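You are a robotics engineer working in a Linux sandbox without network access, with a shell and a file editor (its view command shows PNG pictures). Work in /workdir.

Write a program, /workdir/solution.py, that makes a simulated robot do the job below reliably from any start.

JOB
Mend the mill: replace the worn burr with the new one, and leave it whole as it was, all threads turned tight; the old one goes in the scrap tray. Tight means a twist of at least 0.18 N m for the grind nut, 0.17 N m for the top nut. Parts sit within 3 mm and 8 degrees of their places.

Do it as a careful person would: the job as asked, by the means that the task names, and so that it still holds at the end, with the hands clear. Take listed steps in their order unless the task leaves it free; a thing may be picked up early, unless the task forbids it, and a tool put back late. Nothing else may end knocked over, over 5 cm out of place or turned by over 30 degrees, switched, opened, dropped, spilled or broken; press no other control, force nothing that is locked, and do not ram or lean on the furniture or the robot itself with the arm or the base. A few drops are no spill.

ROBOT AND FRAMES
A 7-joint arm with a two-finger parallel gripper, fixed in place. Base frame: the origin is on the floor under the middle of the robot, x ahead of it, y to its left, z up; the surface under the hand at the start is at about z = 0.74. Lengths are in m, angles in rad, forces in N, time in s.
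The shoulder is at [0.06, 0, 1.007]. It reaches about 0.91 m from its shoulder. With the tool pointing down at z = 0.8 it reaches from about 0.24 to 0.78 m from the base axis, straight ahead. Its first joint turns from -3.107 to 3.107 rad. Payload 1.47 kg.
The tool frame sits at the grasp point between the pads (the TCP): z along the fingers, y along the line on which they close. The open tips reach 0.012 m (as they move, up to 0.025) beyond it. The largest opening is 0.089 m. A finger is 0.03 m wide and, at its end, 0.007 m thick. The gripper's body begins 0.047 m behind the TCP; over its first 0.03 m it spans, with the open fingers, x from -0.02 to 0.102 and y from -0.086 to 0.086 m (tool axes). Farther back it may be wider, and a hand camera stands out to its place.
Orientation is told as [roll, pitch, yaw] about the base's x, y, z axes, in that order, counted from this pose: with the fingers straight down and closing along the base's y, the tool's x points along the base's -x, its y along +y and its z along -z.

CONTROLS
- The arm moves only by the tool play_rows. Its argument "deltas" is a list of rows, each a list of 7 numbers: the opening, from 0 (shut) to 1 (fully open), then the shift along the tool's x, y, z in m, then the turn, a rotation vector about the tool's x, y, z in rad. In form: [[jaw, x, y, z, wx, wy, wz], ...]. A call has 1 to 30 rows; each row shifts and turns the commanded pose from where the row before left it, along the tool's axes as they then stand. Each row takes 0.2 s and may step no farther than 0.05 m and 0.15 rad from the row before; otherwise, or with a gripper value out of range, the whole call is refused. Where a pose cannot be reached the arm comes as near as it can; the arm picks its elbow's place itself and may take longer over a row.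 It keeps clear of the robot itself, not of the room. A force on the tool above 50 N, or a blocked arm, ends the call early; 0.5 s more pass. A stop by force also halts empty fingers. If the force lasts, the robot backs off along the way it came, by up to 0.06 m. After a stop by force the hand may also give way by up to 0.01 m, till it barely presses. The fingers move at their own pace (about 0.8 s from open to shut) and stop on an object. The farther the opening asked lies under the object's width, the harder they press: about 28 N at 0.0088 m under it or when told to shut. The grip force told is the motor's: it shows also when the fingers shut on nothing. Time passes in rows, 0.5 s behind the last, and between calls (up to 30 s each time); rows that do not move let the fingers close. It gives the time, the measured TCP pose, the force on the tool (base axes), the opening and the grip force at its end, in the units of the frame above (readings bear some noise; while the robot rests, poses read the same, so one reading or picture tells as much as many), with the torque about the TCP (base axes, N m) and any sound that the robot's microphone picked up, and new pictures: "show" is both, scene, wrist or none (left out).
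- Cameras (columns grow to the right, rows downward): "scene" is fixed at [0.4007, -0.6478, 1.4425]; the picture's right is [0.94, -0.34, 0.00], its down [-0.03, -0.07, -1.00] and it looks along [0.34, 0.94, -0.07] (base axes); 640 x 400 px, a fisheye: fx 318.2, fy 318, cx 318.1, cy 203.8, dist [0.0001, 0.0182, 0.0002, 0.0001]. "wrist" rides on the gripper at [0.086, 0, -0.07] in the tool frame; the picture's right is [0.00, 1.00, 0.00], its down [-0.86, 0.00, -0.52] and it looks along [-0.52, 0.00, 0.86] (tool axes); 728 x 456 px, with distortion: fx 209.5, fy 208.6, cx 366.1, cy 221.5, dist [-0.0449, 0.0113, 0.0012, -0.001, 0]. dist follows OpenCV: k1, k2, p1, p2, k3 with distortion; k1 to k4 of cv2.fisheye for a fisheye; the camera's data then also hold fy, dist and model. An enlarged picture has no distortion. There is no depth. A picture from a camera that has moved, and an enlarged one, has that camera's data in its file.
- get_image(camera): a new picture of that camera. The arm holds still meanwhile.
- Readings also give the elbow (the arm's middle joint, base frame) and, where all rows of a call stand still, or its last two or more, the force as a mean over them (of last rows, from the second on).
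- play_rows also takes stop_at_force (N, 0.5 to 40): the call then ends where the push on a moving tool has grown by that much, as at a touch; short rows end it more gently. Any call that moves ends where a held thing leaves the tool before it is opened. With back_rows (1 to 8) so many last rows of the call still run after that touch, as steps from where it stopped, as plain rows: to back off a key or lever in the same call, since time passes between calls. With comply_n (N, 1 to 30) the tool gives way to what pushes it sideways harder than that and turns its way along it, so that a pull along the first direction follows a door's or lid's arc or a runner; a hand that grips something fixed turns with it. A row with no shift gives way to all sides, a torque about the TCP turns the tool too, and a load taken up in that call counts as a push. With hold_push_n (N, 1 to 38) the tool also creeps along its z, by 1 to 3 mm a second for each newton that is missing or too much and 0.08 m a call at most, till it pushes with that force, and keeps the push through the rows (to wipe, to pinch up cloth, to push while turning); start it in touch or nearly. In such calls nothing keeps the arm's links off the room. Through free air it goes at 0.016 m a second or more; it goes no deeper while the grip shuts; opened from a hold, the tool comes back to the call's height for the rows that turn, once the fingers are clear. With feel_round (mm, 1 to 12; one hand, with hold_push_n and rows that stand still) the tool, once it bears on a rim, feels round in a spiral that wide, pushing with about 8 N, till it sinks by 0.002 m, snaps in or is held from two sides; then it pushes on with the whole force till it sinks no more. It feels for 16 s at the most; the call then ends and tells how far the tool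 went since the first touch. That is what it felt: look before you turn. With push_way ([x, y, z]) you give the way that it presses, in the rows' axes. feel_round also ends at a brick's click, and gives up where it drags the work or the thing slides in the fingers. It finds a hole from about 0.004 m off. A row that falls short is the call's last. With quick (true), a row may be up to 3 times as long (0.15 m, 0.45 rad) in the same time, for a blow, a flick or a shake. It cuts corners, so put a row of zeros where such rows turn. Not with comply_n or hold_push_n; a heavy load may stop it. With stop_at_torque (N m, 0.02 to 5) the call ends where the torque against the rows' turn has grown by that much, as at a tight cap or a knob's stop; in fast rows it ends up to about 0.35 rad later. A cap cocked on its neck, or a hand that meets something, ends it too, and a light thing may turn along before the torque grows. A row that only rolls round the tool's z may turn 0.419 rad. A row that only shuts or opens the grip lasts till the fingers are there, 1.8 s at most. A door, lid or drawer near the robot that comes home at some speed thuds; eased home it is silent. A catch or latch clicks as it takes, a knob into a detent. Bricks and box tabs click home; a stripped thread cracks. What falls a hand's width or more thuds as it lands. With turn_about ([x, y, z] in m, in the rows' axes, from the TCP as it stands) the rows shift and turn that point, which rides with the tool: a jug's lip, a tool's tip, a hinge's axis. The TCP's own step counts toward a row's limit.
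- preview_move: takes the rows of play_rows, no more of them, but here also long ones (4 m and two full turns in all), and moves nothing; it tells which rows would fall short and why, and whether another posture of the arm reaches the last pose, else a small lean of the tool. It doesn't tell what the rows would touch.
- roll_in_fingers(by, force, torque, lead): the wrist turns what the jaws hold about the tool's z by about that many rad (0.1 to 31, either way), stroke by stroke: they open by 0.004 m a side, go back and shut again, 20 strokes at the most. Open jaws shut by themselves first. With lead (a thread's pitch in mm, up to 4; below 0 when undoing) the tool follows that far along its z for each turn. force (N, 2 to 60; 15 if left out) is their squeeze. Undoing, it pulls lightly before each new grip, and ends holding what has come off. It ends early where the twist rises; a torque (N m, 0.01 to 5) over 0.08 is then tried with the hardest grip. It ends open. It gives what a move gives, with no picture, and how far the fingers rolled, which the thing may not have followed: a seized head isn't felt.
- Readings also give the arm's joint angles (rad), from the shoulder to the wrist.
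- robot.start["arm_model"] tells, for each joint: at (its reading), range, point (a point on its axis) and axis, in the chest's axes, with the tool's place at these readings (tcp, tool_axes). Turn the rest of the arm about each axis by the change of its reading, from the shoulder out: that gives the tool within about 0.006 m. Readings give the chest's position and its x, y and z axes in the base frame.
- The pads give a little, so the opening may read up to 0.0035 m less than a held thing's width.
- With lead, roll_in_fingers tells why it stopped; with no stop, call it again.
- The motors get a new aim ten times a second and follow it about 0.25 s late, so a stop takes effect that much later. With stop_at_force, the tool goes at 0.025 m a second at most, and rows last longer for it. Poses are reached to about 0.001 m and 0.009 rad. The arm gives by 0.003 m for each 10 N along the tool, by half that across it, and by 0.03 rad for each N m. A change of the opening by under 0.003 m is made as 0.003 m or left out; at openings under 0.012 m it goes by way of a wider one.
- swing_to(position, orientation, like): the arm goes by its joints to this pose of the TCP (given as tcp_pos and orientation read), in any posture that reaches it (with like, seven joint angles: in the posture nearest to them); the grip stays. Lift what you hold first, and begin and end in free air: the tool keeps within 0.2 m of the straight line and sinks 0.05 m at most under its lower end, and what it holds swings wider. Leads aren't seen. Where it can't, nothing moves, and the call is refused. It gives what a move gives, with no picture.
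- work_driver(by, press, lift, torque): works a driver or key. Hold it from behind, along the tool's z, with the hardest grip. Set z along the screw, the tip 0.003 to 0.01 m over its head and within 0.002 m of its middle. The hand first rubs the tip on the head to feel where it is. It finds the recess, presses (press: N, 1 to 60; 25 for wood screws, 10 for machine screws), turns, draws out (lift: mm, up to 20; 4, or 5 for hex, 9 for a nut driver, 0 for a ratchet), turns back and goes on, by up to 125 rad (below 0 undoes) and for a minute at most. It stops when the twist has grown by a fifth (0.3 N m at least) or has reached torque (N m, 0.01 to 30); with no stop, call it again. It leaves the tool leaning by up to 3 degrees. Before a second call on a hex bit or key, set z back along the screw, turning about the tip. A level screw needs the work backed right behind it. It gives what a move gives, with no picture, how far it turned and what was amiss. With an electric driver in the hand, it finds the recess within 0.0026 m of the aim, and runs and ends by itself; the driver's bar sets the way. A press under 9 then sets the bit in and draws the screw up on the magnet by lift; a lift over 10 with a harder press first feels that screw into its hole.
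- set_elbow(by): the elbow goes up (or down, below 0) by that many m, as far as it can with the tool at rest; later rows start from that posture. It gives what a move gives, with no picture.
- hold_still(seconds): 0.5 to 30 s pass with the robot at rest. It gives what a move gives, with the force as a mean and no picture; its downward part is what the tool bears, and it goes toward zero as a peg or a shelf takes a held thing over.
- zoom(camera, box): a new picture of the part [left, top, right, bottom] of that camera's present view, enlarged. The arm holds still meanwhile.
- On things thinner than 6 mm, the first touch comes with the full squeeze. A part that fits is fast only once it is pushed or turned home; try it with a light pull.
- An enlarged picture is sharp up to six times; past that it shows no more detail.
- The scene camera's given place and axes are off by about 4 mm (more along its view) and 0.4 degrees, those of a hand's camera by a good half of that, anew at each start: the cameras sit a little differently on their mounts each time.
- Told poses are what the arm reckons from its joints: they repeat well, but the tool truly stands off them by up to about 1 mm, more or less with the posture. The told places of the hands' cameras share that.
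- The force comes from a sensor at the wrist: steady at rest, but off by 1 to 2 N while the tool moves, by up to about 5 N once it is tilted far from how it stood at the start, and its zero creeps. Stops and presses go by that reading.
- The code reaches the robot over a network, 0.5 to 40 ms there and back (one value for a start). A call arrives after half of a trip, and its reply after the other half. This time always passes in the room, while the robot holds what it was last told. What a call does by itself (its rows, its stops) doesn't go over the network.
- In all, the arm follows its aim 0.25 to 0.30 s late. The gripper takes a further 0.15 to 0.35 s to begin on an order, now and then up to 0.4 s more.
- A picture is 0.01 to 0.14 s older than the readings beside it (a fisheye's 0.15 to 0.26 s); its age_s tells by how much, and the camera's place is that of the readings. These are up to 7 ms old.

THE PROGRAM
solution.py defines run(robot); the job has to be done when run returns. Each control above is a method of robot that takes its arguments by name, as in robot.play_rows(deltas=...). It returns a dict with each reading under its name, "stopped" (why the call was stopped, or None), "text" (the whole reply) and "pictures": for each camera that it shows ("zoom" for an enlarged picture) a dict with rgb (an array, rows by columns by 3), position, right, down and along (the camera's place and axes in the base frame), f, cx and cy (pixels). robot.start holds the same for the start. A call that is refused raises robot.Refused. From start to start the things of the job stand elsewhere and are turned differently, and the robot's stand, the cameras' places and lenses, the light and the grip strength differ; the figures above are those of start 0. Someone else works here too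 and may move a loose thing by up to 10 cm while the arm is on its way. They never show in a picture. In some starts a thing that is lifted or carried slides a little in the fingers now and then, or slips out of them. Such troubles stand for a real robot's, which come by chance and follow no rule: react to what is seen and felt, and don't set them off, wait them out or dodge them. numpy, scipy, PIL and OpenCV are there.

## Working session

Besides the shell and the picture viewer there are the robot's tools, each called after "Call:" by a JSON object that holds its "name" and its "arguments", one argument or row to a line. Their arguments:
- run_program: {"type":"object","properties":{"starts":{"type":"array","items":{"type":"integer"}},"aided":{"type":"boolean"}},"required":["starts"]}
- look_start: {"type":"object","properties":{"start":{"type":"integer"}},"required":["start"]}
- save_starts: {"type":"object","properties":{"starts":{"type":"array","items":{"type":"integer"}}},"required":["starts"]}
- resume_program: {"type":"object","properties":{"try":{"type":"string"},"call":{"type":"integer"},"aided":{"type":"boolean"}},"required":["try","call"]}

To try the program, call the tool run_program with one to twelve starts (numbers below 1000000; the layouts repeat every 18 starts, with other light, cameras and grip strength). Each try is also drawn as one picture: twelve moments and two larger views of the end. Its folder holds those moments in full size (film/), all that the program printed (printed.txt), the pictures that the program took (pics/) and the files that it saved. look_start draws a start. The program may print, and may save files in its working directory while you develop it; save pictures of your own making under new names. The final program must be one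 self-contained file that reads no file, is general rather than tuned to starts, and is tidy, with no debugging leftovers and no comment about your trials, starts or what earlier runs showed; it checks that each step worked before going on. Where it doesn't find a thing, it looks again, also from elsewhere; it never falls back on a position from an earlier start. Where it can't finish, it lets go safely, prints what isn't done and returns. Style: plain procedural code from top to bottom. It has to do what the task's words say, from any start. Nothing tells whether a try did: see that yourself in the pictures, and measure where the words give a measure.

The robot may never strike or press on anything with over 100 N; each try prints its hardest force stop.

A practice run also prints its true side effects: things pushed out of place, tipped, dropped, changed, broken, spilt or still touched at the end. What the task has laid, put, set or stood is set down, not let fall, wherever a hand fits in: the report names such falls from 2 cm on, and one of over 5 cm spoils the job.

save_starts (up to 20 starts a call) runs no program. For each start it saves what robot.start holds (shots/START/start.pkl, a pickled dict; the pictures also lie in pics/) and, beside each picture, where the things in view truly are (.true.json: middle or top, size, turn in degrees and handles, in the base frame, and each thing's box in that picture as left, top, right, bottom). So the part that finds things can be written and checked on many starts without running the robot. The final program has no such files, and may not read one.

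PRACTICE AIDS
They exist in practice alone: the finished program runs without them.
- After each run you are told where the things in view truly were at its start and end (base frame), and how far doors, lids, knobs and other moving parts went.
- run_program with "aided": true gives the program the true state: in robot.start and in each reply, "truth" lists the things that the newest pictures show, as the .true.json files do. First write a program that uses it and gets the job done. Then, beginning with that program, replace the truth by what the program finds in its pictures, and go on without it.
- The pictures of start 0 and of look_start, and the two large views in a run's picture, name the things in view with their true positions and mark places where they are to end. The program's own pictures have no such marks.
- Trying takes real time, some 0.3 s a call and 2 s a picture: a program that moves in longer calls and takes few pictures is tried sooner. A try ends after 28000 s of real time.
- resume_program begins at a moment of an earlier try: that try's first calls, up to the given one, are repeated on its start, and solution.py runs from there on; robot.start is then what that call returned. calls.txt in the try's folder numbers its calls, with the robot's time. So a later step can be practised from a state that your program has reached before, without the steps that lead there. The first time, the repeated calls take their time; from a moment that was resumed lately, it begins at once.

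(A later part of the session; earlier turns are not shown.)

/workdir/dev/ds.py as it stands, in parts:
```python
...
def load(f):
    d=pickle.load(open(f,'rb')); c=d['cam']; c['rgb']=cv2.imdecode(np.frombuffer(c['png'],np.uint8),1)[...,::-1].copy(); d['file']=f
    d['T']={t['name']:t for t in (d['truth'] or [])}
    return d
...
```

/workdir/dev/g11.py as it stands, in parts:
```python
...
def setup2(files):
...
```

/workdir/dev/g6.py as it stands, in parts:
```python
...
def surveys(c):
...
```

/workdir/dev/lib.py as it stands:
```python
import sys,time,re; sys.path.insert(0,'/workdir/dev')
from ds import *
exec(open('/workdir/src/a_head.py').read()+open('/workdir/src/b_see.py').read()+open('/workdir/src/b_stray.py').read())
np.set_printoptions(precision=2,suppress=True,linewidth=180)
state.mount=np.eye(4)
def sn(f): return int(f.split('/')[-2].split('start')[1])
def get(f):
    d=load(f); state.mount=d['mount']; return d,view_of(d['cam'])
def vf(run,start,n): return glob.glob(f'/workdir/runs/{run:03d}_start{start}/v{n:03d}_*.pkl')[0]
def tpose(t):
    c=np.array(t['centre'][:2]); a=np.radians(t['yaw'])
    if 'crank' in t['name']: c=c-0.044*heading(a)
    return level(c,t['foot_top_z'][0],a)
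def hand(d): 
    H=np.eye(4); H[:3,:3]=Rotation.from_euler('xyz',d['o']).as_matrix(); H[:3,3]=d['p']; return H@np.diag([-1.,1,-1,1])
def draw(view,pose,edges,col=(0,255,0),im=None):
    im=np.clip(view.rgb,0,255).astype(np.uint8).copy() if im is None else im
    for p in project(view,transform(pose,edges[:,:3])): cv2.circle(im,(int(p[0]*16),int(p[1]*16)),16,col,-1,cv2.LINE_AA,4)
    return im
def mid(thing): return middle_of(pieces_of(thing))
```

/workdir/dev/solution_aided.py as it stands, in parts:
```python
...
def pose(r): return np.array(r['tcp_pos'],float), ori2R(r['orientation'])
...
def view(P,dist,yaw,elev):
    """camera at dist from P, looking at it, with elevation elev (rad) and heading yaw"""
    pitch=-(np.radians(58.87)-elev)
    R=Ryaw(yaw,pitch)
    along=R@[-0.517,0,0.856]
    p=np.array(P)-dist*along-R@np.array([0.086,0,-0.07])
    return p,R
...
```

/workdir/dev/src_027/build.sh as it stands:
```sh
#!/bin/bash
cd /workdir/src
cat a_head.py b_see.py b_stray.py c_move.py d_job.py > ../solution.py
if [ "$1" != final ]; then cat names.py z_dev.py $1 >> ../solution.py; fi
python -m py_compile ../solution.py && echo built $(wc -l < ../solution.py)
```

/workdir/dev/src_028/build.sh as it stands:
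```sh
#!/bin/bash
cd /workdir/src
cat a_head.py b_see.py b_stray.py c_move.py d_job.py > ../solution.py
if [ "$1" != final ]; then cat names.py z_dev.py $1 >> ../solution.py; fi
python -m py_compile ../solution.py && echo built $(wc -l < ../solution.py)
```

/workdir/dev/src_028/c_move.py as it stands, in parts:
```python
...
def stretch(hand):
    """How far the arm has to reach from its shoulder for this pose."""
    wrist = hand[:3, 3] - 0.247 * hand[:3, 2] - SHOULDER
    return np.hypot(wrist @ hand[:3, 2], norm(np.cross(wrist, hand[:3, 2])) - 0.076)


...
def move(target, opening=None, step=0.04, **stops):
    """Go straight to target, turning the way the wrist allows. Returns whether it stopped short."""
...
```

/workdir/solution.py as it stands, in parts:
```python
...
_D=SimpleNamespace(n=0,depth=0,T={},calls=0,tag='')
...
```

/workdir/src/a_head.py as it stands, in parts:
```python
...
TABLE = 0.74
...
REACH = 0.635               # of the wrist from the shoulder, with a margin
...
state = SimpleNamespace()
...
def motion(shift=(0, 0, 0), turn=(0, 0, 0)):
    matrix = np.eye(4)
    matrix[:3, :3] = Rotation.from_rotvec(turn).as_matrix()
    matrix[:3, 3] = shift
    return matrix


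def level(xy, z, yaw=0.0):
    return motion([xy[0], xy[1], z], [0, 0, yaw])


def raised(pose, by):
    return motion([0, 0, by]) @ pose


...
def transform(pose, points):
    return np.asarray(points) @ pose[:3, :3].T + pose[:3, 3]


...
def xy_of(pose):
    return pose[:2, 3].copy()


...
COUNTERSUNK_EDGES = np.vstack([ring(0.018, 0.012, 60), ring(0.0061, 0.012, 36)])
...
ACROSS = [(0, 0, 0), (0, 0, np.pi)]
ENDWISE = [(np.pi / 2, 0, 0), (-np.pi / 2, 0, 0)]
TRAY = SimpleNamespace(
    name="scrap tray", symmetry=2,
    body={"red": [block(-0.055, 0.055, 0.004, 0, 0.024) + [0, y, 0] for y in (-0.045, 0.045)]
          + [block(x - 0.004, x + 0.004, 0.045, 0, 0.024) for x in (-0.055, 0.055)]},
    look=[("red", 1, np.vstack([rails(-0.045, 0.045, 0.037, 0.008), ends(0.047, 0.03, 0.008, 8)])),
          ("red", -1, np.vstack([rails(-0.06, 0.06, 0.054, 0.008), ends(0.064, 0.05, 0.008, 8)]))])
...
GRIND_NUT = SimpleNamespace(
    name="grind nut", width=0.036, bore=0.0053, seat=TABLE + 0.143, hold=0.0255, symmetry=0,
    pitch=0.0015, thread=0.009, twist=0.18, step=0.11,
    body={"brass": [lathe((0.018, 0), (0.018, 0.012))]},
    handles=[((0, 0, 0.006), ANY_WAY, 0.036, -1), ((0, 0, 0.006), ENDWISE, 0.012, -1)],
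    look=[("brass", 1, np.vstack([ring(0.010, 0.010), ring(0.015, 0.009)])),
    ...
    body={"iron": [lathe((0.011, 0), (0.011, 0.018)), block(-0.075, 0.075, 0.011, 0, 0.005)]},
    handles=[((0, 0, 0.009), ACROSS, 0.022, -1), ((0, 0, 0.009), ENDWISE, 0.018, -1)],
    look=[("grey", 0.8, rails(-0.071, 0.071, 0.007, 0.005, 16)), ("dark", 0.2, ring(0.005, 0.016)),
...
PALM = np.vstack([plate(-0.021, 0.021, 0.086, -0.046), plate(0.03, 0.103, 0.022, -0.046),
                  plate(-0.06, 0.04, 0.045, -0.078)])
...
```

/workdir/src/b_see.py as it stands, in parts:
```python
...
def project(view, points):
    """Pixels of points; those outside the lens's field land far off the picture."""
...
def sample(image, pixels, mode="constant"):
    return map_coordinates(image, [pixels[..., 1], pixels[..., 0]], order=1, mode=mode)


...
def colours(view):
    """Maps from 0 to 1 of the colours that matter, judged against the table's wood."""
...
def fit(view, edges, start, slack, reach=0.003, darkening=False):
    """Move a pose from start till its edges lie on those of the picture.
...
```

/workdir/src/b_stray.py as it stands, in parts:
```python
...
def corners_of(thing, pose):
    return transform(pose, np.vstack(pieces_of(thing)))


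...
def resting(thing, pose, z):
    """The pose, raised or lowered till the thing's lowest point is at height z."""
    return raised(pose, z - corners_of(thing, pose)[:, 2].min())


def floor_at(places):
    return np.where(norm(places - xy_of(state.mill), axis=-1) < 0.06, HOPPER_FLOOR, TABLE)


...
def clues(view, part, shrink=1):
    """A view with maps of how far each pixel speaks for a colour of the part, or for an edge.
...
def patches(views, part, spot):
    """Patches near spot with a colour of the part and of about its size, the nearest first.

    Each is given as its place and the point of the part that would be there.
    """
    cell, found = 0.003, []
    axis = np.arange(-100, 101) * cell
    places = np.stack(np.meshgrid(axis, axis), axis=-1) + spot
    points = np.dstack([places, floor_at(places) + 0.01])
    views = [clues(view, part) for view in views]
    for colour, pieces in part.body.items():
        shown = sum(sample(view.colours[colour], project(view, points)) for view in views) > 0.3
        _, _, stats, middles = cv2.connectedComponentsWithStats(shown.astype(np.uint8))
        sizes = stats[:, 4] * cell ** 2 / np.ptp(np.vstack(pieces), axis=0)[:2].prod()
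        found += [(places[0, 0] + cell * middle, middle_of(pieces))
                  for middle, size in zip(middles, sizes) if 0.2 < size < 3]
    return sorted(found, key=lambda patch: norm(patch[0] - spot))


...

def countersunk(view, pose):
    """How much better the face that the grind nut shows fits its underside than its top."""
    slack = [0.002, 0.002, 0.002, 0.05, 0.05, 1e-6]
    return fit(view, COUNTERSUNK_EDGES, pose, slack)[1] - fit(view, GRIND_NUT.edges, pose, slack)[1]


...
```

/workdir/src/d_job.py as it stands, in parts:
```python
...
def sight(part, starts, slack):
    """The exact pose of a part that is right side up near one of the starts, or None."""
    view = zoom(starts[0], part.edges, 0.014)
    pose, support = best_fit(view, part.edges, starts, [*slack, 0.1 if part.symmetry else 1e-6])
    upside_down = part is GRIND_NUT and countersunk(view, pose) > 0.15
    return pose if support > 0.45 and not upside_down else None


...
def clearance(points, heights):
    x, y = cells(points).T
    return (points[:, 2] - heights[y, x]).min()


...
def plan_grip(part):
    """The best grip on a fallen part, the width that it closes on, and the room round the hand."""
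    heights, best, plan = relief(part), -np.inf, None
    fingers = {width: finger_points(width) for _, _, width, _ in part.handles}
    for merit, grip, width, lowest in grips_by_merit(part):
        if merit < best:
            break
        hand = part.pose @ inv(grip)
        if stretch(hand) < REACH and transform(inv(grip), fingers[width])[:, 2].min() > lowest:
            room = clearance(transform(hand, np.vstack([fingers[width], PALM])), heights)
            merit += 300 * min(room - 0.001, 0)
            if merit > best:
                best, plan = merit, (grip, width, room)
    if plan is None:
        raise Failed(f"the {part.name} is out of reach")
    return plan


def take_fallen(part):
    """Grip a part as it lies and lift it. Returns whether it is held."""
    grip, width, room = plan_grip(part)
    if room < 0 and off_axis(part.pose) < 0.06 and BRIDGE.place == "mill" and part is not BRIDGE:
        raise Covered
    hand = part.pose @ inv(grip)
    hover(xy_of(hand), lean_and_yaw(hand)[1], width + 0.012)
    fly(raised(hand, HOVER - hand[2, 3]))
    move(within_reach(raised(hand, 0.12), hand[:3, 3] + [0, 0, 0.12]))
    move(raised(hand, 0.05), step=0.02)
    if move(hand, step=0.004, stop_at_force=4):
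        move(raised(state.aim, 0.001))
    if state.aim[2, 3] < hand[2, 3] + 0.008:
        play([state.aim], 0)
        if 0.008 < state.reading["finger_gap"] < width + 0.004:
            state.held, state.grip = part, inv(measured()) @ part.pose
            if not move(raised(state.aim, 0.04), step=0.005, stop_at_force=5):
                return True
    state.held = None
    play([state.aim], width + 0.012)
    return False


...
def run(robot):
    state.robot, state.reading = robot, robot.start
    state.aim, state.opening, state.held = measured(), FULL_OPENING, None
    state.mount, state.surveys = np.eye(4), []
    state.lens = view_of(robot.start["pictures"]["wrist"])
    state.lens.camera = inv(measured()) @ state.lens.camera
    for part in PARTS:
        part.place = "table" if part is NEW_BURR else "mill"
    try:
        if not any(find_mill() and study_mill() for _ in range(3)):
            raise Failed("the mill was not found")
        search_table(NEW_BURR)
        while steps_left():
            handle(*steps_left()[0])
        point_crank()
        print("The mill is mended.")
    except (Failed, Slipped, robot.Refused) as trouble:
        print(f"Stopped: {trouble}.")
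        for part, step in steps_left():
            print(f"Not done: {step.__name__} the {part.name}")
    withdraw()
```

View /tmp/c.png

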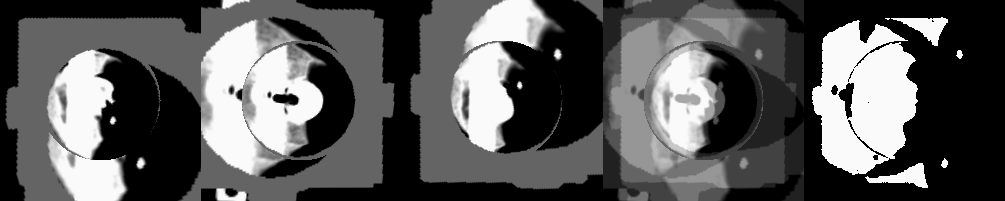

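```bash
cd /workdir/src; python - <<'E'
def sub(f,a,b,n=1):
    s=open(f).read(); assert s.count(a)==n,(f,a,s.count(a))
    open(f,'w').write(s.replace(a,b))
s=open('b_stray.py').read()
s=s[:s.index('def countersunk')]+'''def plain_bore(view, pose):
    """Whether the grind nut at this pose shows its top, rather than its countersunk underside."""
    slack = [0.002, 0.002, 0.002, 0.05, 0.05, 1e-6]
    plain, sunk = (fit(view, edges, pose, slack)[1] for edges in (GRIND_NUT.edges, COUNTERSUNK_EDGES))
    return plain > sunk + 0.12


def right_way_round(views, pose):
    """The grind nut's pose or the flipped one: by the face that shows, else by how it lay before."""
    twins = [pose, pose @ motion([0, 0, 0.012], [np.pi, 0, 0])]
    down, up = sorted(twins, key=lambda twin: twin[2, 2])
    if up[2, 2] > 0.5:
        return up if sum(plain_bore(view, up) for view in views) > 1 else down
    return max(twins, key=lambda twin: twin[:3, 2] @ GRIND_NUT.pose[:3, 2])
'''
open('b_stray.py','w').write(s)
sub('b_stray.py','''    views = [clues(view, part) for view in views]
    for colour, pieces in part.body.items():
        shown = sum(sample(view.colours[colour], project(view, points)) for view in views) > 0.3
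        _, _, stats, middles = cv2.connectedComponentsWithStats(shown.astype(np.uint8))
''','''    off_wall = abs(norm(places - xy_of(state.mill), axis=-1) - 0.067) > 0.008
    views = [clues(view, part) for view in views]
    for colour, pieces in part.body.items():
        shown = sum(sample(view.colours[colour], project(view, points)) for view in views) > 0.3
        _, _, stats, middles = cv2.connectedComponentsWithStats((shown & off_wall).astype(np.uint8))
''')
sub('d_job.py','''    upside_down = part is GRIND_NUT and countersunk(view, pose) > 0.15
''','''    upside_down = part is GRIND_NUT and pose[2, 3] < TABLE + 0.01 and not plain_bore(view, pose)
''')
# a blocked grip is not tried twice
sub('d_job.py','''        hand = part.pose @ inv(grip)
        if stretch(hand) < REACH and transform(inv(grip), fingers[width])[:, 2].min() > lowest:
            room = clearance(transform(hand, np.vstack([fingers[width], PALM])), heights)
            merit += 300 * min(room - 0.001, 0)
''','''        hand = part.pose @ inv(grip)
        if stretch(hand) < REACH and transform(inv(grip), fingers[width])[:, 2].min() > lowest:
            room = clearance(transform(hand, np.vstack([fingers[width], PALM])), heights)
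            merit += 300 * min(room - 0.001, 0)
            merit -= 2 * sum(norm(hand - missed) < 0.35 for missed in state.missed)
''')
sub('d_job.py','''            if not move(raised(state.aim, 0.04), step=0.005, stop_at_force=5):
                return True
    state.held = None
''','''            if not move(raised(state.aim, 0.04), step=0.005, stop_at_force=5):
                state.missed = []
                return True
    state.held = None
    state.missed.append(hand)
''')
sub('d_job.py','state.mount, state.surveys = np.eye(4), []','state.mount, state.surveys, state.missed = np.eye(4), [], []')
sub('d_job.py','''    """The best grip on a fallen part, the width that it closes on, and the room round the hand."""
''','''    """The best grip on a fallen part, the width that it closes on, and the room round the hand.

    Grips like those that have just missed count for less.
    """
''')
E
cd ../dev; OMP_NUM_THREADS=1 python g11.py bridge grindnut | cut -c1-170
cat > g8.py <<'E'
from g11 import *
import lib
G=lib.__dict__
exec(open('/workdir/src/c_move.py').read()+open('/workdir/src/d_job.py').read(),G)
cs,R=pickle.load(open('/tmp/g11.pkl','rb')); last=None; state.missed=[]
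for c,r in zip(cs,R):
    if ' T' not in r[0][0] or (len(sys.argv)>1 and c['name'] not in sys.argv[1:]): continue
    if (c['run'],c['start'])!=last: CACHE.clear(); last=(c['run'],c['start'])
    setup2(c['zoom']); p=PN[c['name']]; ce=np.array(c['truth']['centre']); state.surveys=surveys(dict(files=c['zoom']))
    TRAY.pose=level(xy_of(state.mill)+[0.03,-0.26],TABLE,np.pi/2); floor=float(floor_at(ce[:2])); pose=r[0][3]
    p.pose=resting(p,pose,max(floor,corners_of(p,pose)[:,2].min())); state.missed=[]
    for k in range(2):
      t0=time.time()
      try:
        g,w,room=G['plan_grip'](p); h=p.pose@inv(g); tl,m=G['best_tilt'](p,g); state.missed.append(h)
        s=f"room {room*1000:.1f} w {w} pitch {np.arcsin(h[2,0]):.2f} lean {np.arcsin(h[2,1]):.2f} tcp {inv(g)[:3,3].round(3)*1000} z {h[2,3]-floor:.3f} set pitch {np.arcsin(tl[2,0]):.2f} lean {np.arcsin(tl[2,1]):.2f} left {np.degrees(np.arccos((tl@g)[2,2])):.0f}"
      except Failed as e: s=str(e)
      print(f"{c['start']:3d} {c['name']:9s} z{ce[2]:.2f} tilt {np.degrees(np.arccos(pose[2,2])):4.0f} {time.time()-t0:.1f}s",s,flush=True)
E
python g8.py bridge
```

```text
27  11 grindnut  T  tilt 180 est  178 yaw   61    7 err [0, -1, 0] low -1 raw 0.66 q 0.66 5s [[0, -1]]
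27   3 grindnut  T  tilt 131 est  131 yaw  -84  -56 err [-1, 0, 0] low 102 raw 0.48 q 0.48 5s [[3, 1]]
27   4 bridge    T  tilt   0 est    1 yaw  -89   92 err [0, 1, 1] low 125 raw 0.53 q 0.39 6s [[2, 4], [-45, 3], [193, 215], [291, 268]]
27   4 bridge    T  tilt   0 est    7 yaw  -89  -88 err [-1, 0, 0] low 124 raw 0.53 q 0.38 11s [[2, 4], [-45, 3], [193, 215], [291, 268]]
27   4 grindnut  T  tilt 180 est    1 yaw  154   57 err [0, 0, 1] low 1 raw 0.66 q 0.66 5s [[0, 0]]
27   6 bridge    T  tilt  60 est   64 yaw  -96   84 err [1, 0, 0] low -0 raw 0.75 q 0.57 6s [[7, -3], [37, 10], [31, -64], [17, -121]]
27   6 bridge    T  tilt  60 est   64 yaw  -96   84 err [1, 0, -1] low -1 raw 0.75 q 0.56 11s [[7, -3], [37, 10], [31, -64], [17, -121]]
27   6 grindnut  T  tilt 180 est  179 yaw   46  -51 err [1, 0, 1] low 0 raw 0.66 q 0.66 5s [[0, 0]]
27   7 bridge    T  tilt  90 est   92 yaw -107 -106 err [0, -1, -2] low -3 raw 0.57 q 0.57 6s [[-4, 0], [154, 16], [146, 125], [225, 36]]
27   8 grindnut  T  tilt 180 est  179 yaw -130 -119 err [0, -1, 1] low 1 raw 0.67 q 0.67 5s [[1, 0]]
28 200 grindnut  T  tilt   6 est  173 yaw  -66  -59 err [-1, 0, 1] low 102 raw 0.49 q 0.49 5s [[1, 0], [38, -42]]
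28 200 grindnut  T  tilt   6 est  126 yaw  -66   33 err [18, -29, -82] low 9 raw 0.15 q -0.01 10s [[1, 0], [38, -42]]
28 200 bridge    F  tilt 171 est   75 yaw  -64 -104 err [119, 168, -95] low -44 raw 0.35 q 0.14 6s [[-3, 6], [-500, 61]]
28 200 bridge    T  tilt 171 est  173 yaw  -64  116 err [0, 0, -2] low 113 raw 0.49 q 0.48 6s [[-5, 14], [-3, 87], [-93, 82], [-151, 92]]
28 200 bridge    F  tilt 171 est   95 yaw  -64  127 err [-488, 371, -84] low -34 raw -0.04 q -0.15 6s [[109, 169], [-5, 7], [108, 52]]
28 200 bridge    F  tilt 171 est   99 yaw  -64  -66 err [121, 150, -101] low -37 raw 0.45 q 0.28 6s [[-493, 122]]
28 200 bridge    T  tilt 171 est  175 yaw  -64  116 err [1, 0, -1] low 114 raw 0.48 q 0.47 6s [[-6, 13], [97, 77], [-7, 73], [-89, 68]]
28 200 bridge    T  tilt 171 est  173 yaw  -64  116 err [1, 0, -1] low 114 raw 0.49 q 0.48 6s [[-82, -20], [2, 11]]
28 200 bridge    T  tilt 171 est  173 yaw  -64  116 err [0, 0, -2] low 113 raw 0.49 q 0.48 6s [[-84, -19], [1, 11]]
28 200 bridge    Te tilt 171 est  174 yaw  -64  -64 err [1, 0, -2] low 113 raw 0.48 q 0.47 11s [[-83, -20]]
28 201 grindnut  T  tilt  90 est   90 yaw  -81   99 err [1, 1, 1] low 1 raw 0.72 q 0.72 5s [[2, 3]]
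28 203 bridge    T  tilt  90 est   95 yaw -129   51 err [-3, 1, 0] low -0 raw 0.56 q 0.56 6s [[-9, 2], [337, 119], [326, 235], [370, 246]]
28 203 bridge    T  tilt  90 est   92 yaw -125   55 err [-2, 0, -2] low -3 raw 0.55 q 0.55 6s [[-6, 1]]
28 203 bridge    T  tilt  90 est   92 yaw -120   60 err [-2, -1, -3] low -3 raw 0.55 q 0.55 4s [[-6, -1]]
  4 bridge    z0.87 tilt    1 0.1s room -45.6 w 0.022 pitch 0.01 lean 0.29 tcp [ 0.  6. 28.] z 0.053 set pitch 0.00 lean 0.00 left 17
  4 bridge    z0.87 tilt    1 0.1s room -45.6 w 0.022 pitch -0.01 lean -0.29 tcp [-0.  6. 28.] z 0.053 set pitch 0.00 lean 0.00 left 17
  6 bridge    z0.75 tilt   64 0.0s room 2.8 w 0.018 pitch 0.00 lean -0.15 tcp [  0. -15.  14.] z 0.030 set pitch 0.00 lean -0.80 left 27
  6 bridge    z0.75 tilt   64 0.0s room 2.2 w 0.018 pitch -0.04 lean 0.15 tcp [ -1. -15.  14.] z 0.030 set pitch 0.00 lean 0.80 left 27
  7 bridge    z0.75 tilt   92 0.1s room 2.6 w 0.018 pitch -0.01 lean 0.04 tcp [  0. -16.   9.] z 0.027 set pitch 0.00 lean -0.80 left 44
  7 bridge    z0.75 tilt   92 0.1s room 2.2 w 0.018 pitch -0.03 lean -0.04 tcp [ -1. -16.   9.] z 0.027 set pitch 0.00 lean 0.80 left 44
200 bridge    z0.86 tilt  173 0.2s room -7.7 w 0.022 pitch 0.05 lean -0.08 tcp [  1.   0. -11.] z 0.042 set pitch 0.00 lean 0.80 left 134
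200 bridge    z0.86 tilt  173 0.2s room -7.7 w 0.022 pitch -0.05 lean 0.08 tcp [  1.  -0. -11.] z 0.042 set pitch 0.00 lean 0.80 left 134
200 bridge    z0.86 tilt  175 0.2s room -5.7 w 0.022 pitch 0.04 lean 0.03 tcp [ -9.  -0. -11.] z 0.042 set pitch 0.00 lean 0.80 left 134
200 bridge    z0.86 tilt  175 0.2s room -5.7 w 0.022 pitch -0.04 lean -0.03 tcp [ -9.  -0. -11.] z 0.042 set pitch 0.00 lean 0.80 left 134
200 bridge    z0.86 tilt  173 0.2s room -5.9 w 0.022 pitch -0.03 lean -0.03 tcp [ -7.  -0. -12.] z 0.043 set pitch 0.00 lean 0.80 left 134
200 bridge    z0.86 tilt  173 0.2s room -5.9 w 0.022 pitch 0.03 lean 0.03 tcp [ -7.  -0. -12.] z 0.043 set pitch 0.00 lean 0.80 left 134
200 bridge    z0.86 tilt  173 0.3s room -7.6 w 0.022 pitch 0.05 lean -0.08 tcp [  1.   0. -11.] z 0.042 set pitch 0.00 lean 0.80 left 134
200 bridge    z0.86 tilt  173 0.3s room -7.6 w 0.022 pitch -0.05 lean 0.08 tcp [  1.  -0. -11.] z 0.042 set pitch 0.00 lean 0.80 left 134
200 bridge    z0.86 tilt  174 0.3s room -6.5 w 0.022 pitch -0.06 lean -0.01 tcp [-11.  -0. -11.] z 0.042 set pitch 0.00 lean -0.80 left 134
200 bridge    z0.86 tilt  174 0.3s room -6.5 w 0.022 pitch 0.06 lean 0.01 tcp [-11.  -0. -11.] z 0.042 set pitch 0.00 lean 0.80 left 134
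203 bridge    z0.75 tilt   95 0.1s room 0.9 w 0.018 pitch -0.53 lean 0.08 tcp [-6. 20.  9.] z 0.031 set pitch 0.00 lean -0.80 left 44
203 bridge    z0.75 tilt   95 0.1s room 3.3 w 0.018 pitch 0.59 lean -0.08 tcp [-3. 22.  9.] z 0.034 set pitch 0.60 lean 0.00 left 90
203 bridge    z0.75 tilt   92 0.1s room 1.0 w 0.018 pitch 0.81 lean -0.04 tcp [-5. 18.  9.] z 0.030 set pitch 0.80 lean 0.00 left 90
203 bridge    z0.75 tilt   92 0.1s room 2.1 w 0.018 pitch 0.01 lean 0.26 tcp [ 0. 19.  3.] z 0.031 set pitch 0.00 lean 0.80 left 61
203 bridge    z0.75 tilt   92 0.1s room 1.8 w 0.018 pitch 0.01 lean 0.26 tcp [ 0. 19.  3.] z 0.031 set pitch 0.00 lean 0.80 left 61
203 bridge    z0.75 tilt   92 0.1s room 1.1 w 0.018 pitch -0.05 lean -0.26 tcp [-1. 19.  3.] z 0.031 set pitch 0.00 lean -0.80 left 61
```

```bash
cd /workdir/src; python - <<'E'
def sub(f,a,b,n=1):
    s=open(f).read(); assert s.count(a)==n,(f,a,s.count(a))
    open(f,'w').write(s.replace(a,b))
sub('a_head.py','''    handles=[((0, 0, 0.009), ACROSS, 0.022, -1), ((0, 0, 0.009), ENDWISE, 0.018, -1)],''',
'''    handles=[((0, 0, 0.009), ACROSS, 0.022, -1), ((0, 0, 0.009), ENDWISE, 0.018, -1),
             ((0.03, 0, 0.004), ACROSS, 0.022, -1), ((-0.03, 0, 0.004), ACROSS, 0.022, -1)],''')
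open('x_slip.py','a').write('''
_note=note
def note(reading):
    _note(reading)
    if reading['time']>_TEND and _D.tag!='end': _D.tag='end'; raise RuntimeError('time cap')
''')
E
cd ../dev; python g8.py bridge | head -14; cat > /tmp/cfg.py <<'E'

_SEED=1; _TMAX=1400; _PMILL=0.25; _TEND=2100
_P={'top nut':0.4,'crank':0.35,'grind nut':0.45,'bridge':0.4,'new burr':0.5,'worn burr':0.4}
E
cd ../src; ./build.sh "/tmp/cfg.py x_slip.py"; python -m pyflakes ../solution.py 2>/dev/null | head
```

```text
  4 bridge    z0.87 tilt    1 0.1s room 1.4 w 0.022 pitch 0.01 lean -0.01 tcp [30. -0. 24.] z 0.049 set pitch 0.00 lean 0.00 left 0
  4 bridge    z0.87 tilt    1 0.1s room 1.4 w 0.022 pitch -0.01 lean 0.01 tcp [30.  0. 24.] z 0.049 set pitch 0.00 lean 0.00 left 0
  6 bridge    z0.75 tilt   64 0.1s room 2.8 w 0.018 pitch 0.00 lean -0.15 tcp [  0. -15.  14.] z 0.030 set pitch 0.00 lean -0.80 left 27
  6 bridge    z0.75 tilt   64 0.1s room 2.2 w 0.018 pitch -0.04 lean 0.15 tcp [ -1. -15.  14.] z 0.030 set pitch 0.00 lean 0.80 left 27
  7 bridge    z0.75 tilt   92 0.1s room 2.6 w 0.018 pitch -0.01 lean 0.04 tcp [  0. -16.   9.] z 0.027 set pitch 0.00 lean -0.80 left 44
  7 bridge    z0.75 tilt   92 0.1s room 2.2 w 0.018 pitch -0.03 lean -0.04 tcp [ -1. -16.   9.] z 0.027 set pitch 0.00 lean 0.80 left 44
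200 bridge    z0.86 tilt  173 0.3s room 0.5 w 0.022 pitch -0.05 lean -0.08 tcp [ 28.  -0. -17.] z 0.050 set pitch 0.00 lean 0.80 left 134
200 bridge    z0.86 tilt  173 0.3s room 0.5 w 0.022 pitch 0.05 lean 0.08 tcp [ 28.  -0. -17.] z 0.050 set pitch 0.00 lean 0.80 left 134
200 bridge    z0.86 tilt  175 0.3s room 2.4 w 0.022 pitch 0.04 lean 0.03 tcp [ 36.   0. -16.] z 0.050 set pitch 0.00 lean 0.80 left 134
200 bridge    z0.86 tilt  175 0.4s room 2.4 w 0.022 pitch -0.04 lean -0.03 tcp [ 36.  -0. -16.] z 0.050 set pitch 0.00 lean 0.80 left 134
200 bridge    z0.86 tilt  173 0.4s room 1.5 w 0.022 pitch 0.07 lean -0.03 tcp [ 31.   0. -16.] z 0.051 set pitch 0.00 lean 0.80 left 134
200 bridge    z0.86 tilt  173 0.4s room 1.5 w 0.022 pitch -0.07 lean 0.03 tcp [ 31.  -0. -16.] z 0.051 set pitch 0.00 lean 0.80 left 134
200 bridge    z0.86 tilt  173 0.5s room 0.7 w 0.022 pitch 0.05 lean -0.08 tcp [ 41.   0. -16.] z 0.050 set pitch 0.00 lean 0.80 left 134
200 bridge    z0.86 tilt  173 0.5s room 0.7 w 0.022 pitch -0.05 lean 0.08 tcp [ 41.  -0. -16.] z 0.050 set pitch 0.00 lean 0.80 left 134
built 1642
Traceback (most recent call last):
  File "/workdir/dev/g8.py", line 18, in <module>
    print(f"{c['start']:3d} {c['name']:9s} z{ce[2]:.2f} tilt {np.degrees(np.arccos(pose[2,2])):4.0f} {time.time()-t0:.1f}s",s,flush=True)
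    ~~~~~^^^^^^^^^^^^^^^^^^^^^^^^^^^^^^^^^^^^^^^^^^^^^^^^^^^^^^^^^^^^^^^^^^^^^^^^^^^^^^^^^^^^^^^^^^^^^^^^^^^^^^^^^^^^^^^^^^^^^^^^^^^^^^^^
BrokenPipeError: [Errno 32] Broken pipe
Exception ignored on flushing sys.stdout:
BrokenPipeError: [Errno 32] Broken pipe
```

Call:
{"name": "run_program", "arguments": {
  "starts": [204,205,206,207,208,209,210,211,212,213,214,215],
  "aided": true
}}

```text
start 204: the program ran to its end; ended at 1498 s after 1018 calls; force stops 0; side effects: mill crank was dropped, not set down; mill wheel was dropped, not set down; mill bridge was dropped, not set down; picture: runs/029_start204/film.png
truly, at the start (base frame, m): new burr middle [0.404, 0.027, 0.757], turned -36.0 degrees; bearing bridge middle [0.635, -0.02, 0.874], turned -90.0 degrees; mill crank middle [0.66, -0.056, 0.917], turned -55.0 degrees; grind nut middle [0.635, -0.02, 0.889], turned -90.0 degrees; top nut middle [0.635, -0.02, 0.92], turned -90.0 degrees; worn burr middle [0.635, -0.02, 0.848], turned -90.0 degrees; mill scrap top [0.665, -0.28, 0.744], turned -90.0 degrees
truly, at the end (base frame, m): new burr middle [0.635, -0.02, 0.848], turned -43.0 degrees; bearing bridge middle [0.635, -0.02, 0.874], turned -90.0 degrees; mill crank middle [0.659, -0.057, 0.916], turned -57.0 degrees; grind nut middle [0.635, -0.02, 0.889], turned -12.0 degrees; top nut middle [0.635, -0.02, 0.92], turned 32.0 degrees; worn burr middle [0.665, -0.281, 0.761], turned -25.0 degrees; mill scrap top [0.665, -0.28, 0.744], turned -90.0 degrees; hand coffee mill middle [0.635, -0.02, 0.831], turned -90.0 degrees; coffee mill drawer middle [0.624, -0.02, 0.77], slid to 0.0 (shut 0.0, open 0.06); scrap tray middle [0.665, -0.28, 0.752], turned -90.0 degrees
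truly, parts that move: coffee mill drawer slides from 0 (shut) to 60 (open) mm: 0 at the start, 0 to 0 on the way, 0 at the end
the top nut slipped out of the fingers; looking for it
injected: grind nut; looking for it
injected: bridge; looking for it
injected: grind nut; looking for it
injected: crank; looking for it
the crank slipped out of the fingers; looking for it
The mill is mended.

start 205: the program ran to its end; ended at 1636 s after 1085 calls; force stops 0; side effects: none; picture: runs/029_start205/film.png
truly, at the start (base frame, m): new burr middle [0.783, 0.003, 0.757], turned 65.0 degrees; bearing bridge middle [0.635, 0.03, 0.874], turned -90.0 degrees; mill crank middle [0.66, -0.006, 0.917], turned -55.0 degrees; grind nut middle [0.635, 0.03, 0.889], turned -90.0 degrees; top nut middle [0.635, 0.03, 0.92], turned -90.0 degrees; worn burr middle [0.635, 0.03, 0.848], turned -90.0 degrees; mill scrap top [0.665, -0.23, 0.744], turned -90.0 degrees
truly, at the end (base frame, m): new burr middle [0.635, 0.03, 0.848], turned 107.0 degrees; bearing bridge middle [0.636, 0.03, 0.874], turned -90.0 degrees; mill crank middle [0.658, -0.007, 0.916], turned -58.0 degrees; grind nut middle [0.635, 0.03, 0.889], turned -177.0 degrees; top nut middle [0.635, 0.03, 0.92], turned 24.0 degrees; worn burr middle [0.665, -0.232, 0.761], turned 159.0 degrees; mill scrap top [0.665, -0.23, 0.744], turned -90.0 degrees; hand coffee mill middle [0.635, 0.03, 0.831], turned -90.0 degrees; coffee mill drawer middle [0.624, 0.03, 0.77], slid to 0.0 (shut 0.0, open 0.06); scrap tray middle [0.665, -0.23, 0.752], turned -90.0 degrees; leaflet middle [0.801, 0.376, 0.873], turned -91.0 degrees
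truly, parts that move: coffee mill drawer slides from 0 (shut) to 60 (open) mm: 0 at the start, 0 to 0 on the way, 0 at the end
the crank slipped out of the fingers; looking for it
injected: grind nut; looking for it
injected: bridge; looking for it
injected: grind nut; looking for it
The mill is mended.

start 206: the program ran to its end; ended at 1559 s after 983 calls; force stops 0; side effects: none; picture: runs/029_start206/film.png
truly, at the start (base frame, m): new burr middle [0.65, 0.171, 0.757], turned 149.0 degrees; bearing bridge middle [0.635, 0.03, 0.874], turned -90.0 degrees; mill crank middle [0.66, -0.006, 0.917], turned -55.0 degrees; grind nut middle [0.635, 0.03, 0.889], turned -90.0 degrees; top nut middle [0.635, 0.03, 0.92], turned -90.0 degrees; worn burr middle [0.635, 0.03, 0.848], turned -90.0 degrees; mill scrap top [0.665, -0.23, 0.744], turned -90.0 degrees
truly, at the end (base frame, m): new burr middle [0.65, 0.171, 0.757], turned 149.0 degrees; bearing bridge middle [0.597, 0.312, 0.749], turned -68.0 degrees; mill crank middle [0.486, -0.181, 0.758], turned -63.0 degrees; grind nut middle [0.465, 0.199, 0.746], turned 4.0 degrees; top nut middle [0.395, 0.02, 0.749], turned -159.0 degrees; hand coffee mill middle [0.635, 0.03, 0.831], turned -90.0 degrees; coffee mill drawer middle [0.624, 0.03, 0.77], slid to 0.0 (shut 0.0, open 0.06); leaflet middle [0.822, 0.414, 0.873], turned -94.0 degrees
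truly, parts that move: coffee mill drawer slides from 0 (shut) to 60 (open) mm: 0 at the start, 0 to 0 on the way, 0 at the end
injected: top nut; looking for it
injected: bridge; looking for it
Stopped: the bridge could not be taken.
Not done: park the bridge
Not done: scrap the worn burr
Not done: refit the new burr
Not done: refit the bridge
Not done: refit the grind nut
Not done: refit the crank
Not done: refit the top nut

start 207: the program ran to its end; ended at 1556 s after 1059 calls; force stops 0; side effects: mill wheel was dropped, not set down; mill bridge was dropped, not set down; picture: runs/029_start207/film.png
truly, at the start (base frame, m): new burr middle [0.501, 0.177, 0.757], turned 118.0 degrees; bearing bridge middle [0.635, 0.03, 0.874], turned -90.0 degrees; mill crank middle [0.66, -0.006, 0.917], turned -55.0 degrees; grind nut middle [0.635, 0.03, 0.889], turned -90.0 degrees; top nut middle [0.635, 0.03, 0.92], turned -90.0 degrees; worn burr middle [0.635, 0.03, 0.848], turned -90.0 degrees; mill scrap top [0.665, -0.23, 0.744], turned -90.0 degrees; hand coffee mill middle [0.635, 0.03, 0.831], turned -90.0 degrees; coffee mill drawer middle [0.624, 0.03, 0.77], slid to 0.0 (shut 0.0, open 0.06)
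truly, at the end (base frame, m): new burr middle [0.635, 0.03, 0.848], turned -2.0 degrees; bearing bridge middle [0.635, 0.03, 0.874], turned -90.0 degrees; mill crank middle [0.659, -0.007, 0.916], turned -57.0 degrees; grind nut middle [0.635, 0.03, 0.889], turned -74.0 degrees; top nut middle [0.635, 0.03, 0.92], turned 22.0 degrees; worn burr middle [0.664, -0.23, 0.761], turned 159.0 degrees; mill scrap top [0.665, -0.23, 0.744], turned -90.0 degrees; hand coffee mill middle [0.635, 0.03, 0.831], turned -90.0 degrees; coffee mill drawer middle [0.624, 0.03, 0.77], slid to 0.0 (shut 0.0, open 0.06); scrap tray middle [0.665, -0.23, 0.752], turned -90.0 degrees; leaflet middle [0.9, 0.292, 0.873], turned -95.0 degrees
truly, parts that move: coffee mill drawer slides from 0 (shut) to 60 (open) mm: 0 at the start, 0 to 0 on the way, 0 at the end
injected: grind nut; looking for it
injected: new burr; looking for it
injected: bridge; looking for it
injected: grind nut; looking for it
The mill is mended.

start 208: the program ran to its end; ended at 1475 s after 1000 calls; force stops 0; side effects: mill bridge was dropped, not set down; mill wheel was dropped, not set down; mill nut was dropped, not set down; picture: runs/029_start208/film.png
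truly, at the start (base frame, m): new burr middle [0.574, -0.398, 0.757], turned 21.0 degrees; bearing bridge middle [0.47, -0.498, 0.874], turned -135.0 degrees; mill crank middle [0.463, -0.542, 0.917], turned -100.0 degrees; grind nut middle [0.47, -0.498, 0.889], turned -135.0 degrees; top nut middle [0.47, -0.498, 0.92], turned -135.0 degrees; worn burr middle [0.47, -0.498, 0.848], turned -135.0 degrees; mill scrap top [0.308, -0.703, 0.744], turned -135.0 degrees
truly, at the end (base frame, m): new burr middle [0.471, -0.498, 0.848], turned 70.0 degrees; bearing bridge middle [0.47, -0.498, 0.874], turned 45.0 degrees; mill crank middle [0.461, -0.541, 0.916], turned -103.0 degrees; grind nut middle [0.471, -0.498, 0.889], turned 130.0 degrees; top nut middle [0.471, -0.498, 0.92], turned -75.0 degrees; worn burr middle [0.311, -0.706, 0.761], turned -71.0 degrees; mill scrap top [0.308, -0.703, 0.744], turned -135.0 degrees; hand coffee mill middle [0.471, -0.498, 0.831], turned -135.0 degrees; coffee mill drawer middle [0.463, -0.491, 0.77], slid to 0.0 (shut 0.0, open 0.06); scrap tray middle [0.308, -0.703, 0.752], turned -135.0 degrees; leaflet middle [0.874, -0.465, 0.873], turned -134.0 degrees
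truly, parts that move: coffee mill drawer slides from 0 (shut) to 60 (open) mm: 0 at the start, 0 to 0 on the way, 0 at the end
injected: top nut; looking for it
injected: new burr; looking for it
injected: bridge; looking for it
injected: grind nut; looking for it
injected: top nut; looking for it
The mill is mended.

start 209: the program ran to its end; ended at 1345 s after 965 calls; force stops 0; side effects: none; picture: runs/029_start209/film.png
truly, at the start (base frame, m): new burr middle [0.607, 0.095, 0.757], turned 145.0 degrees; bearing bridge middle [0.685, -0.02, 0.874], turned -90.0 degrees; mill crank middle [0.71, -0.056, 0.917], turned -55.0 degrees; grind nut middle [0.685, -0.02, 0.889], turned -90.0 degrees; top nut middle [0.685, -0.02, 0.92], turned -90.0 degrees; worn burr middle [0.685, -0.02, 0.848], turned -90.0 degrees; mill scrap top [0.715, -0.28, 0.744], turned -90.0 degrees
truly, at the end (base frame, m): new burr middle [0.685, -0.02, 0.848], turned 143.0 degrees; bearing bridge middle [0.685, -0.02, 0.874], turned -90.0 degrees; mill crank middle [0.708, -0.057, 0.916], turned -58.0 degrees; grind nut middle [0.685, -0.02, 0.889], turned -42.0 degrees; top nut middle [0.685, -0.02, 0.92], turned -35.0 degrees; worn burr middle [0.714, -0.28, 0.761], turned -23.0 degrees; mill scrap top [0.715, -0.28, 0.744], turned -90.0 degrees; hand coffee mill middle [0.685, -0.02, 0.831], turned -90.0 degrees; coffee mill drawer middle [0.674, -0.02, 0.77], slid to 0.0 (shut 0.0, open 0.06); scrap tray middle [0.715, -0.28, 0.752], turned -90.0 degrees
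truly, parts that move: coffee mill drawer slides from 0 (shut) to 60 (open) mm: 0 at the start, 0 to 0 on the way, 0 at the end
the top nut slipped out of the fingers; looking for it
the top nut slipped out of the fingers; looking for it
injected: grind nut; looking for it
the bridge slipped out of the fingers; looking for it
injected: top nut; looking for it
The mill is mended.

start 210: the program ran to its end; ended at 628 s after 428 calls; force stops 0; side effects: none; picture: runs/029_start210/film.png
truly, at the start (base frame, m): new burr middle [0.648, 0.193, 0.757], turned -49.0 degrees; bearing bridge middle [0.635, 0.03, 0.874], turned -90.0 degrees; mill crank middle [0.66, -0.006, 0.917], turned -55.0 degrees; grind nut middle [0.635, 0.03, 0.889], turned -90.0 degrees; top nut middle [0.635, 0.03, 0.92], turned -90.0 degrees; worn burr middle [0.635, 0.03, 0.848], turned -90.0 degrees; mill scrap top [0.665, -0.23, 0.744], turned -90.0 degrees; hand coffee mill middle [0.635, 0.03, 0.831], turned -90.0 degrees; coffee mill drawer middle [0.624, 0.03, 0.77], slid to 0.0 (shut 0.0, open 0.06)
truly, at the end (base frame, m): new burr middle [0.648, 0.193, 0.757], turned -49.0 degrees; bearing bridge middle [0.635, 0.03, 0.874], turned -90.0 degrees; mill crank middle [0.486, -0.181, 0.758], turned -62.0 degrees; grind nut middle [0.384, 0.174, 0.746], turned 0.0 degrees; top nut middle [0.395, 0.019, 0.749], turned -19.0 degrees; worn burr middle [0.635, 0.03, 0.848], turned -90.0 degrees; mill scrap top [0.665, -0.23, 0.744], turned -90.0 degrees; hand coffee mill middle [0.635, 0.03, 0.831], turned -90.0 degrees; coffee mill drawer middle [0.624, 0.03, 0.77], slid to 0.0 (shut 0.0, open 0.06)
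truly, parts that move: coffee mill drawer slides from 0 (shut) to 60 (open) mm: 0 at the start, 0 to 0 on the way, 0 at the end
injected: grind nut; looking for it
the grind nut slipped out of the fingers; looking for it
Stopped: the arm was stopped on its way.
Not done: park the grind nut
Not done: park the bridge
Not done: scrap the worn burr
Not done: refit the new burr
Not done: refit the bridge
Not done: refit the grind nut
Not done: refit the crank
Not done: refit the top nut
the hand could not withdraw: the grind nut slipped out of the fingers

start 211: the program ran to its end; ended at 1082 s after 743 calls; force stops 0; side effects: none; picture: runs/029_start211/film.png
truly, at the start (base frame, m): new burr middle [0.598, 0.209, 0.757], turned 143.0 degrees; bearing bridge middle [0.635, -0.02, 0.874], turned -90.0 degrees; mill crank middle [0.66, -0.056, 0.917], turned -55.0 degrees; grind nut middle [0.635, -0.02, 0.889], turned -90.0 degrees; top nut middle [0.635, -0.02, 0.92], turned -90.0 degrees; worn burr middle [0.635, -0.02, 0.848], turned -90.0 degrees; mill scrap top [0.665, -0.28, 0.744], turned -90.0 degrees
truly, at the end (base frame, m): new burr middle [0.635, -0.02, 0.848], turned 127.0 degrees; bearing bridge middle [0.636, -0.02, 0.874], turned -90.0 degrees; mill crank middle [0.659, -0.057, 0.916], turned -57.0 degrees; grind nut middle [0.635, -0.02, 0.889], turned 82.0 degrees; top nut middle [0.635, -0.02, 0.92], turned 21.0 degrees; worn burr middle [0.667, -0.281, 0.761], turned -25.0 degrees; mill scrap top [0.665, -0.28, 0.744], turned -90.0 degrees; hand coffee mill middle [0.635, -0.02, 0.831], turned -90.0 degrees; coffee mill drawer middle [0.624, -0.02, 0.77], slid to 0.0 (shut 0.0, open 0.06); scrap tray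 middle [0.665, -0.28, 0.752], turned -90.0 degrees
truly, parts that move: coffee mill drawer slides from 0 (shut) to 60 (open) mm: 0 at the start, 0 to 0 on the way, 0 at the end
injected: crank; looking for it
the crank slipped out of the fingers; looking for it
The mill is mended.

start 212: the program ran to its end; ended at 1785 s after 1245 calls; force stops 1, the hardest at 50 N; side effects: mill wheel was dropped, not set down; mill bridge was dropped, not set down; picture: runs/029_start212/film.png
truly, at the start (base frame, m): new burr middle [0.567, 0.235, 0.757], turned -78.0 degrees; bearing bridge middle [0.685, 0.08, 0.874], turned -90.0 degrees; mill crank middle [0.71, 0.044, 0.917], turned -55.0 degrees; grind nut middle [0.685, 0.08, 0.889], turned -90.0 degrees; top nut middle [0.685, 0.08, 0.92], turned -90.0 degrees; worn burr middle [0.685, 0.08, 0.848], turned -90.0 degrees; mill scrap top [0.715, -0.18, 0.744], turned -90.0 degrees
truly, at the end (base frame, m): new burr middle [0.684, 0.08, 0.848], turned -166.0 degrees; bearing bridge middle [0.685, 0.08, 0.874], turned 90.0 degrees; mill crank middle [0.709, 0.043, 0.916], turned -56.0 degrees; grind nut middle [0.685, 0.08, 0.889], turned 69.0 degrees; top nut middle [0.685, 0.08, 0.92], turned 14.0 degrees; worn burr middle [0.713, -0.18, 0.761], turned 165.0 degrees; mill scrap top [0.715, -0.18, 0.744], turned -90.0 degrees; hand coffee mill middle [0.685, 0.08, 0.831], turned -90.0 degrees; coffee mill drawer middle [0.674, 0.08, 0.77], slid to 0.0 (shut 0.0, open 0.06); scrap tray middle [0.715, -0.18, 0.752], turned -90.0 degrees; leaflet middle [0.91, 0.401, 0.873], turned -94.0 degrees
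truly, parts that move: coffee mill drawer slides from 0 (shut) to 60 (open) mm: 0 at the start, 0 to 0 on the way, 0 at the end
injected: grind nut; looking for it
the grind nut slipped out of the fingers; looking for it
injected: bridge; looking for it
the bridge slipped out of the fingers; looking for it
injected: new burr; looking for it
injected: bridge; looking for it
The mill is mended.

start 213: the program ran to its end; ended at 1754 s after 1222 calls; force stops 0; side effects: none; picture: runs/029_start213/film.png
truly, at the start (base frame, m): new burr middle [0.584, 0.36, 0.757], turned 84.0 degrees; bearing bridge middle [0.635, 0.23, 0.874], turned -90.0 degrees; mill crank middle [0.66, 0.194, 0.917], turned -55.0 degrees; grind nut middle [0.635, 0.23, 0.889], turned -90.0 degrees; top nut middle [0.635, 0.23, 0.92], turned -90.0 degrees; worn burr middle [0.635, 0.23, 0.848], turned -90.0 degrees; mill scrap top [0.665, -0.03, 0.744], turned -90.0 degrees
truly, at the end (base frame, m): new burr middle [0.635, 0.23, 0.848], turned 45.0 degrees; bearing bridge middle [0.635, 0.23, 0.874], turned -90.0 degrees; mill crank middle [0.658, 0.193, 0.916], turned -58.0 degrees; grind nut middle [0.635, 0.23, 0.889], turned 85.0 degrees; top nut middle [0.635, 0.23, 0.92], turned -20.0 degrees; worn burr middle [0.663, -0.029, 0.761], turned 178.0 degrees; mill scrap top [0.665, -0.03, 0.744], turned -90.0 degrees; hand coffee mill middle [0.635, 0.23, 0.831], turned -90.0 degrees; coffee mill drawer middle [0.624, 0.23, 0.77], slid to 0.0 (shut 0.0, open 0.06); leaflet middle [0.867, 0.436, 0.873], turned -86.0 degrees; scrap tray middle [0.665, -0.03, 0.752], turned -90.0 degrees
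truly, parts that move: coffee mill drawer slides from 0 (shut) to 60 (open) mm: 0 at the start, 0 to 0 on the way, 0 at the end
injected: top nut; looking for it
injected: bridge; looking for it
the top nut slipped out of the fingers; looking for it
the bridge slipped out of the fingers; looking for it
injected: bridge; looking for it
The mill is mended.

start 214: the program ran to its end; ended at 1591 s after 1123 calls; force stops 3, the hardest at 63 N; side effects: mill wheel was dropped, not set down; mill nut was dropped, not set down; mill crank was dropped, not set down; mill bridge was dropped, not set down; picture: runs/029_start214/film.png
truly, at the start (base frame, m): new burr middle [0.667, 0.078, 0.757], turned 174.0 degrees; bearing bridge middle [0.685, -0.07, 0.874], turned -90.0 degrees; mill crank middle [0.71, -0.106, 0.917], turned -55.0 degrees; grind nut middle [0.685, -0.07, 0.889], turned -90.0 degrees; top nut middle [0.685, -0.07, 0.92], turned -90.0 degrees; worn burr middle [0.685, -0.07, 0.848], turned -90.0 degrees; mill scrap top [0.715, -0.33, 0.744], turned -90.0 degrees
truly, at the end (base frame, m): new burr middle [0.685, -0.07, 0.848], turned 130.0 degrees; bearing bridge middle [0.685, -0.07, 0.874], turned -90.0 degrees; mill crank middle [0.71, -0.106, 0.916], turned -56.0 degrees; grind nut middle [0.685, -0.07, 0.889], turned -3.0 degrees; top nut middle [0.685, -0.07, 0.92], turned -42.0 degrees; worn burr middle [0.713, -0.328, 0.761], turned -27.0 degrees; mill scrap top [0.715, -0.33, 0.744], turned -90.0 degrees; hand coffee mill middle [0.685, -0.07, 0.831], turned -90.0 degrees; coffee mill drawer middle [0.674, -0.07, 0.77], slid to 0.0 (shut 0.0, open 0.06); scrap tray middle [0.715, -0.33, 0.752],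 turned -90.0 degrees; leaflet middle [0.855, 0.271, 0.873], turned -105.0 degrees
truly, parts that move: coffee mill drawer slides from 0 (shut) to 60 (open) mm: 0 at the start, 0 to 0 on the way, 0 at the end
the top nut slipped out of the fingers; looking for it
injected: top nut; looking for it
the crank slipped out of the fingers; looking for it
the bridge slipped out of the fingers; looking for it
injected: bridge; looking for it
injected: grind nut; looking for it
injected: crank; looking for it
the crank slipped out of the fingers; looking for it
injected: top nut; looking for it
The mill is mended.

start 215: the program ran to its end; ended at 1087 s after 790 calls; force stops 0; side effects: none; picture: runs/029_start215/film.png
truly, at the start (base frame, m): new burr middle [0.562, 0.224, 0.757], turned 129.0 degrees; bearing bridge middle [0.635, 0.03, 0.874], turned -90.0 degrees; mill crank middle [0.66, -0.006, 0.917], turned -55.0 degrees; grind nut middle [0.635, 0.03, 0.889], turned -90.0 degrees; top nut middle [0.635, 0.03, 0.92], turned -90.0 degrees; worn burr middle [0.635, 0.03, 0.848], turned -90.0 degrees; mill scrap top [0.665, -0.23, 0.744], turned -90.0 degrees
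truly, at the end (base frame, m): new burr middle [0.635, 0.03, 0.848], turned 159.0 degrees; bearing bridge middle [0.635, 0.03, 0.874], turned -90.0 degrees; mill crank middle [0.658, -0.007, 0.916], turned -58.0 degrees; grind nut middle [0.635, 0.03, 0.889], turned 169.0 degrees; top nut middle [0.635, 0.03, 0.92], turned -6.0 degrees; worn burr middle [0.662, -0.228, 0.761], turned 159.0 degrees; mill scrap top [0.665, -0.23, 0.744], turned -90.0 degrees; hand coffee mill middle [0.635, 0.03, 0.831], turned -90.0 degrees; coffee mill drawer middle [0.624, 0.03, 0.77], slid to 0.0 (shut 0.0, open 0.06); scrap tray middle [0.665, -0.23, 0.752], turned -90.0 degrees; leaflet middle [0.916, 0.288, 0.873], turned -90.0 degrees
truly, parts that move: coffee mill drawer slides from 0 (shut) to 60 (open) mm: 0 at the start, 0 to 0 on the way, 0 at the end
injected: grind nut; looking for it
injected: new burr; looking for it
injected: top nut; looking for it
the top nut slipped out of the fingers; looking for it
The mill is mended.
```

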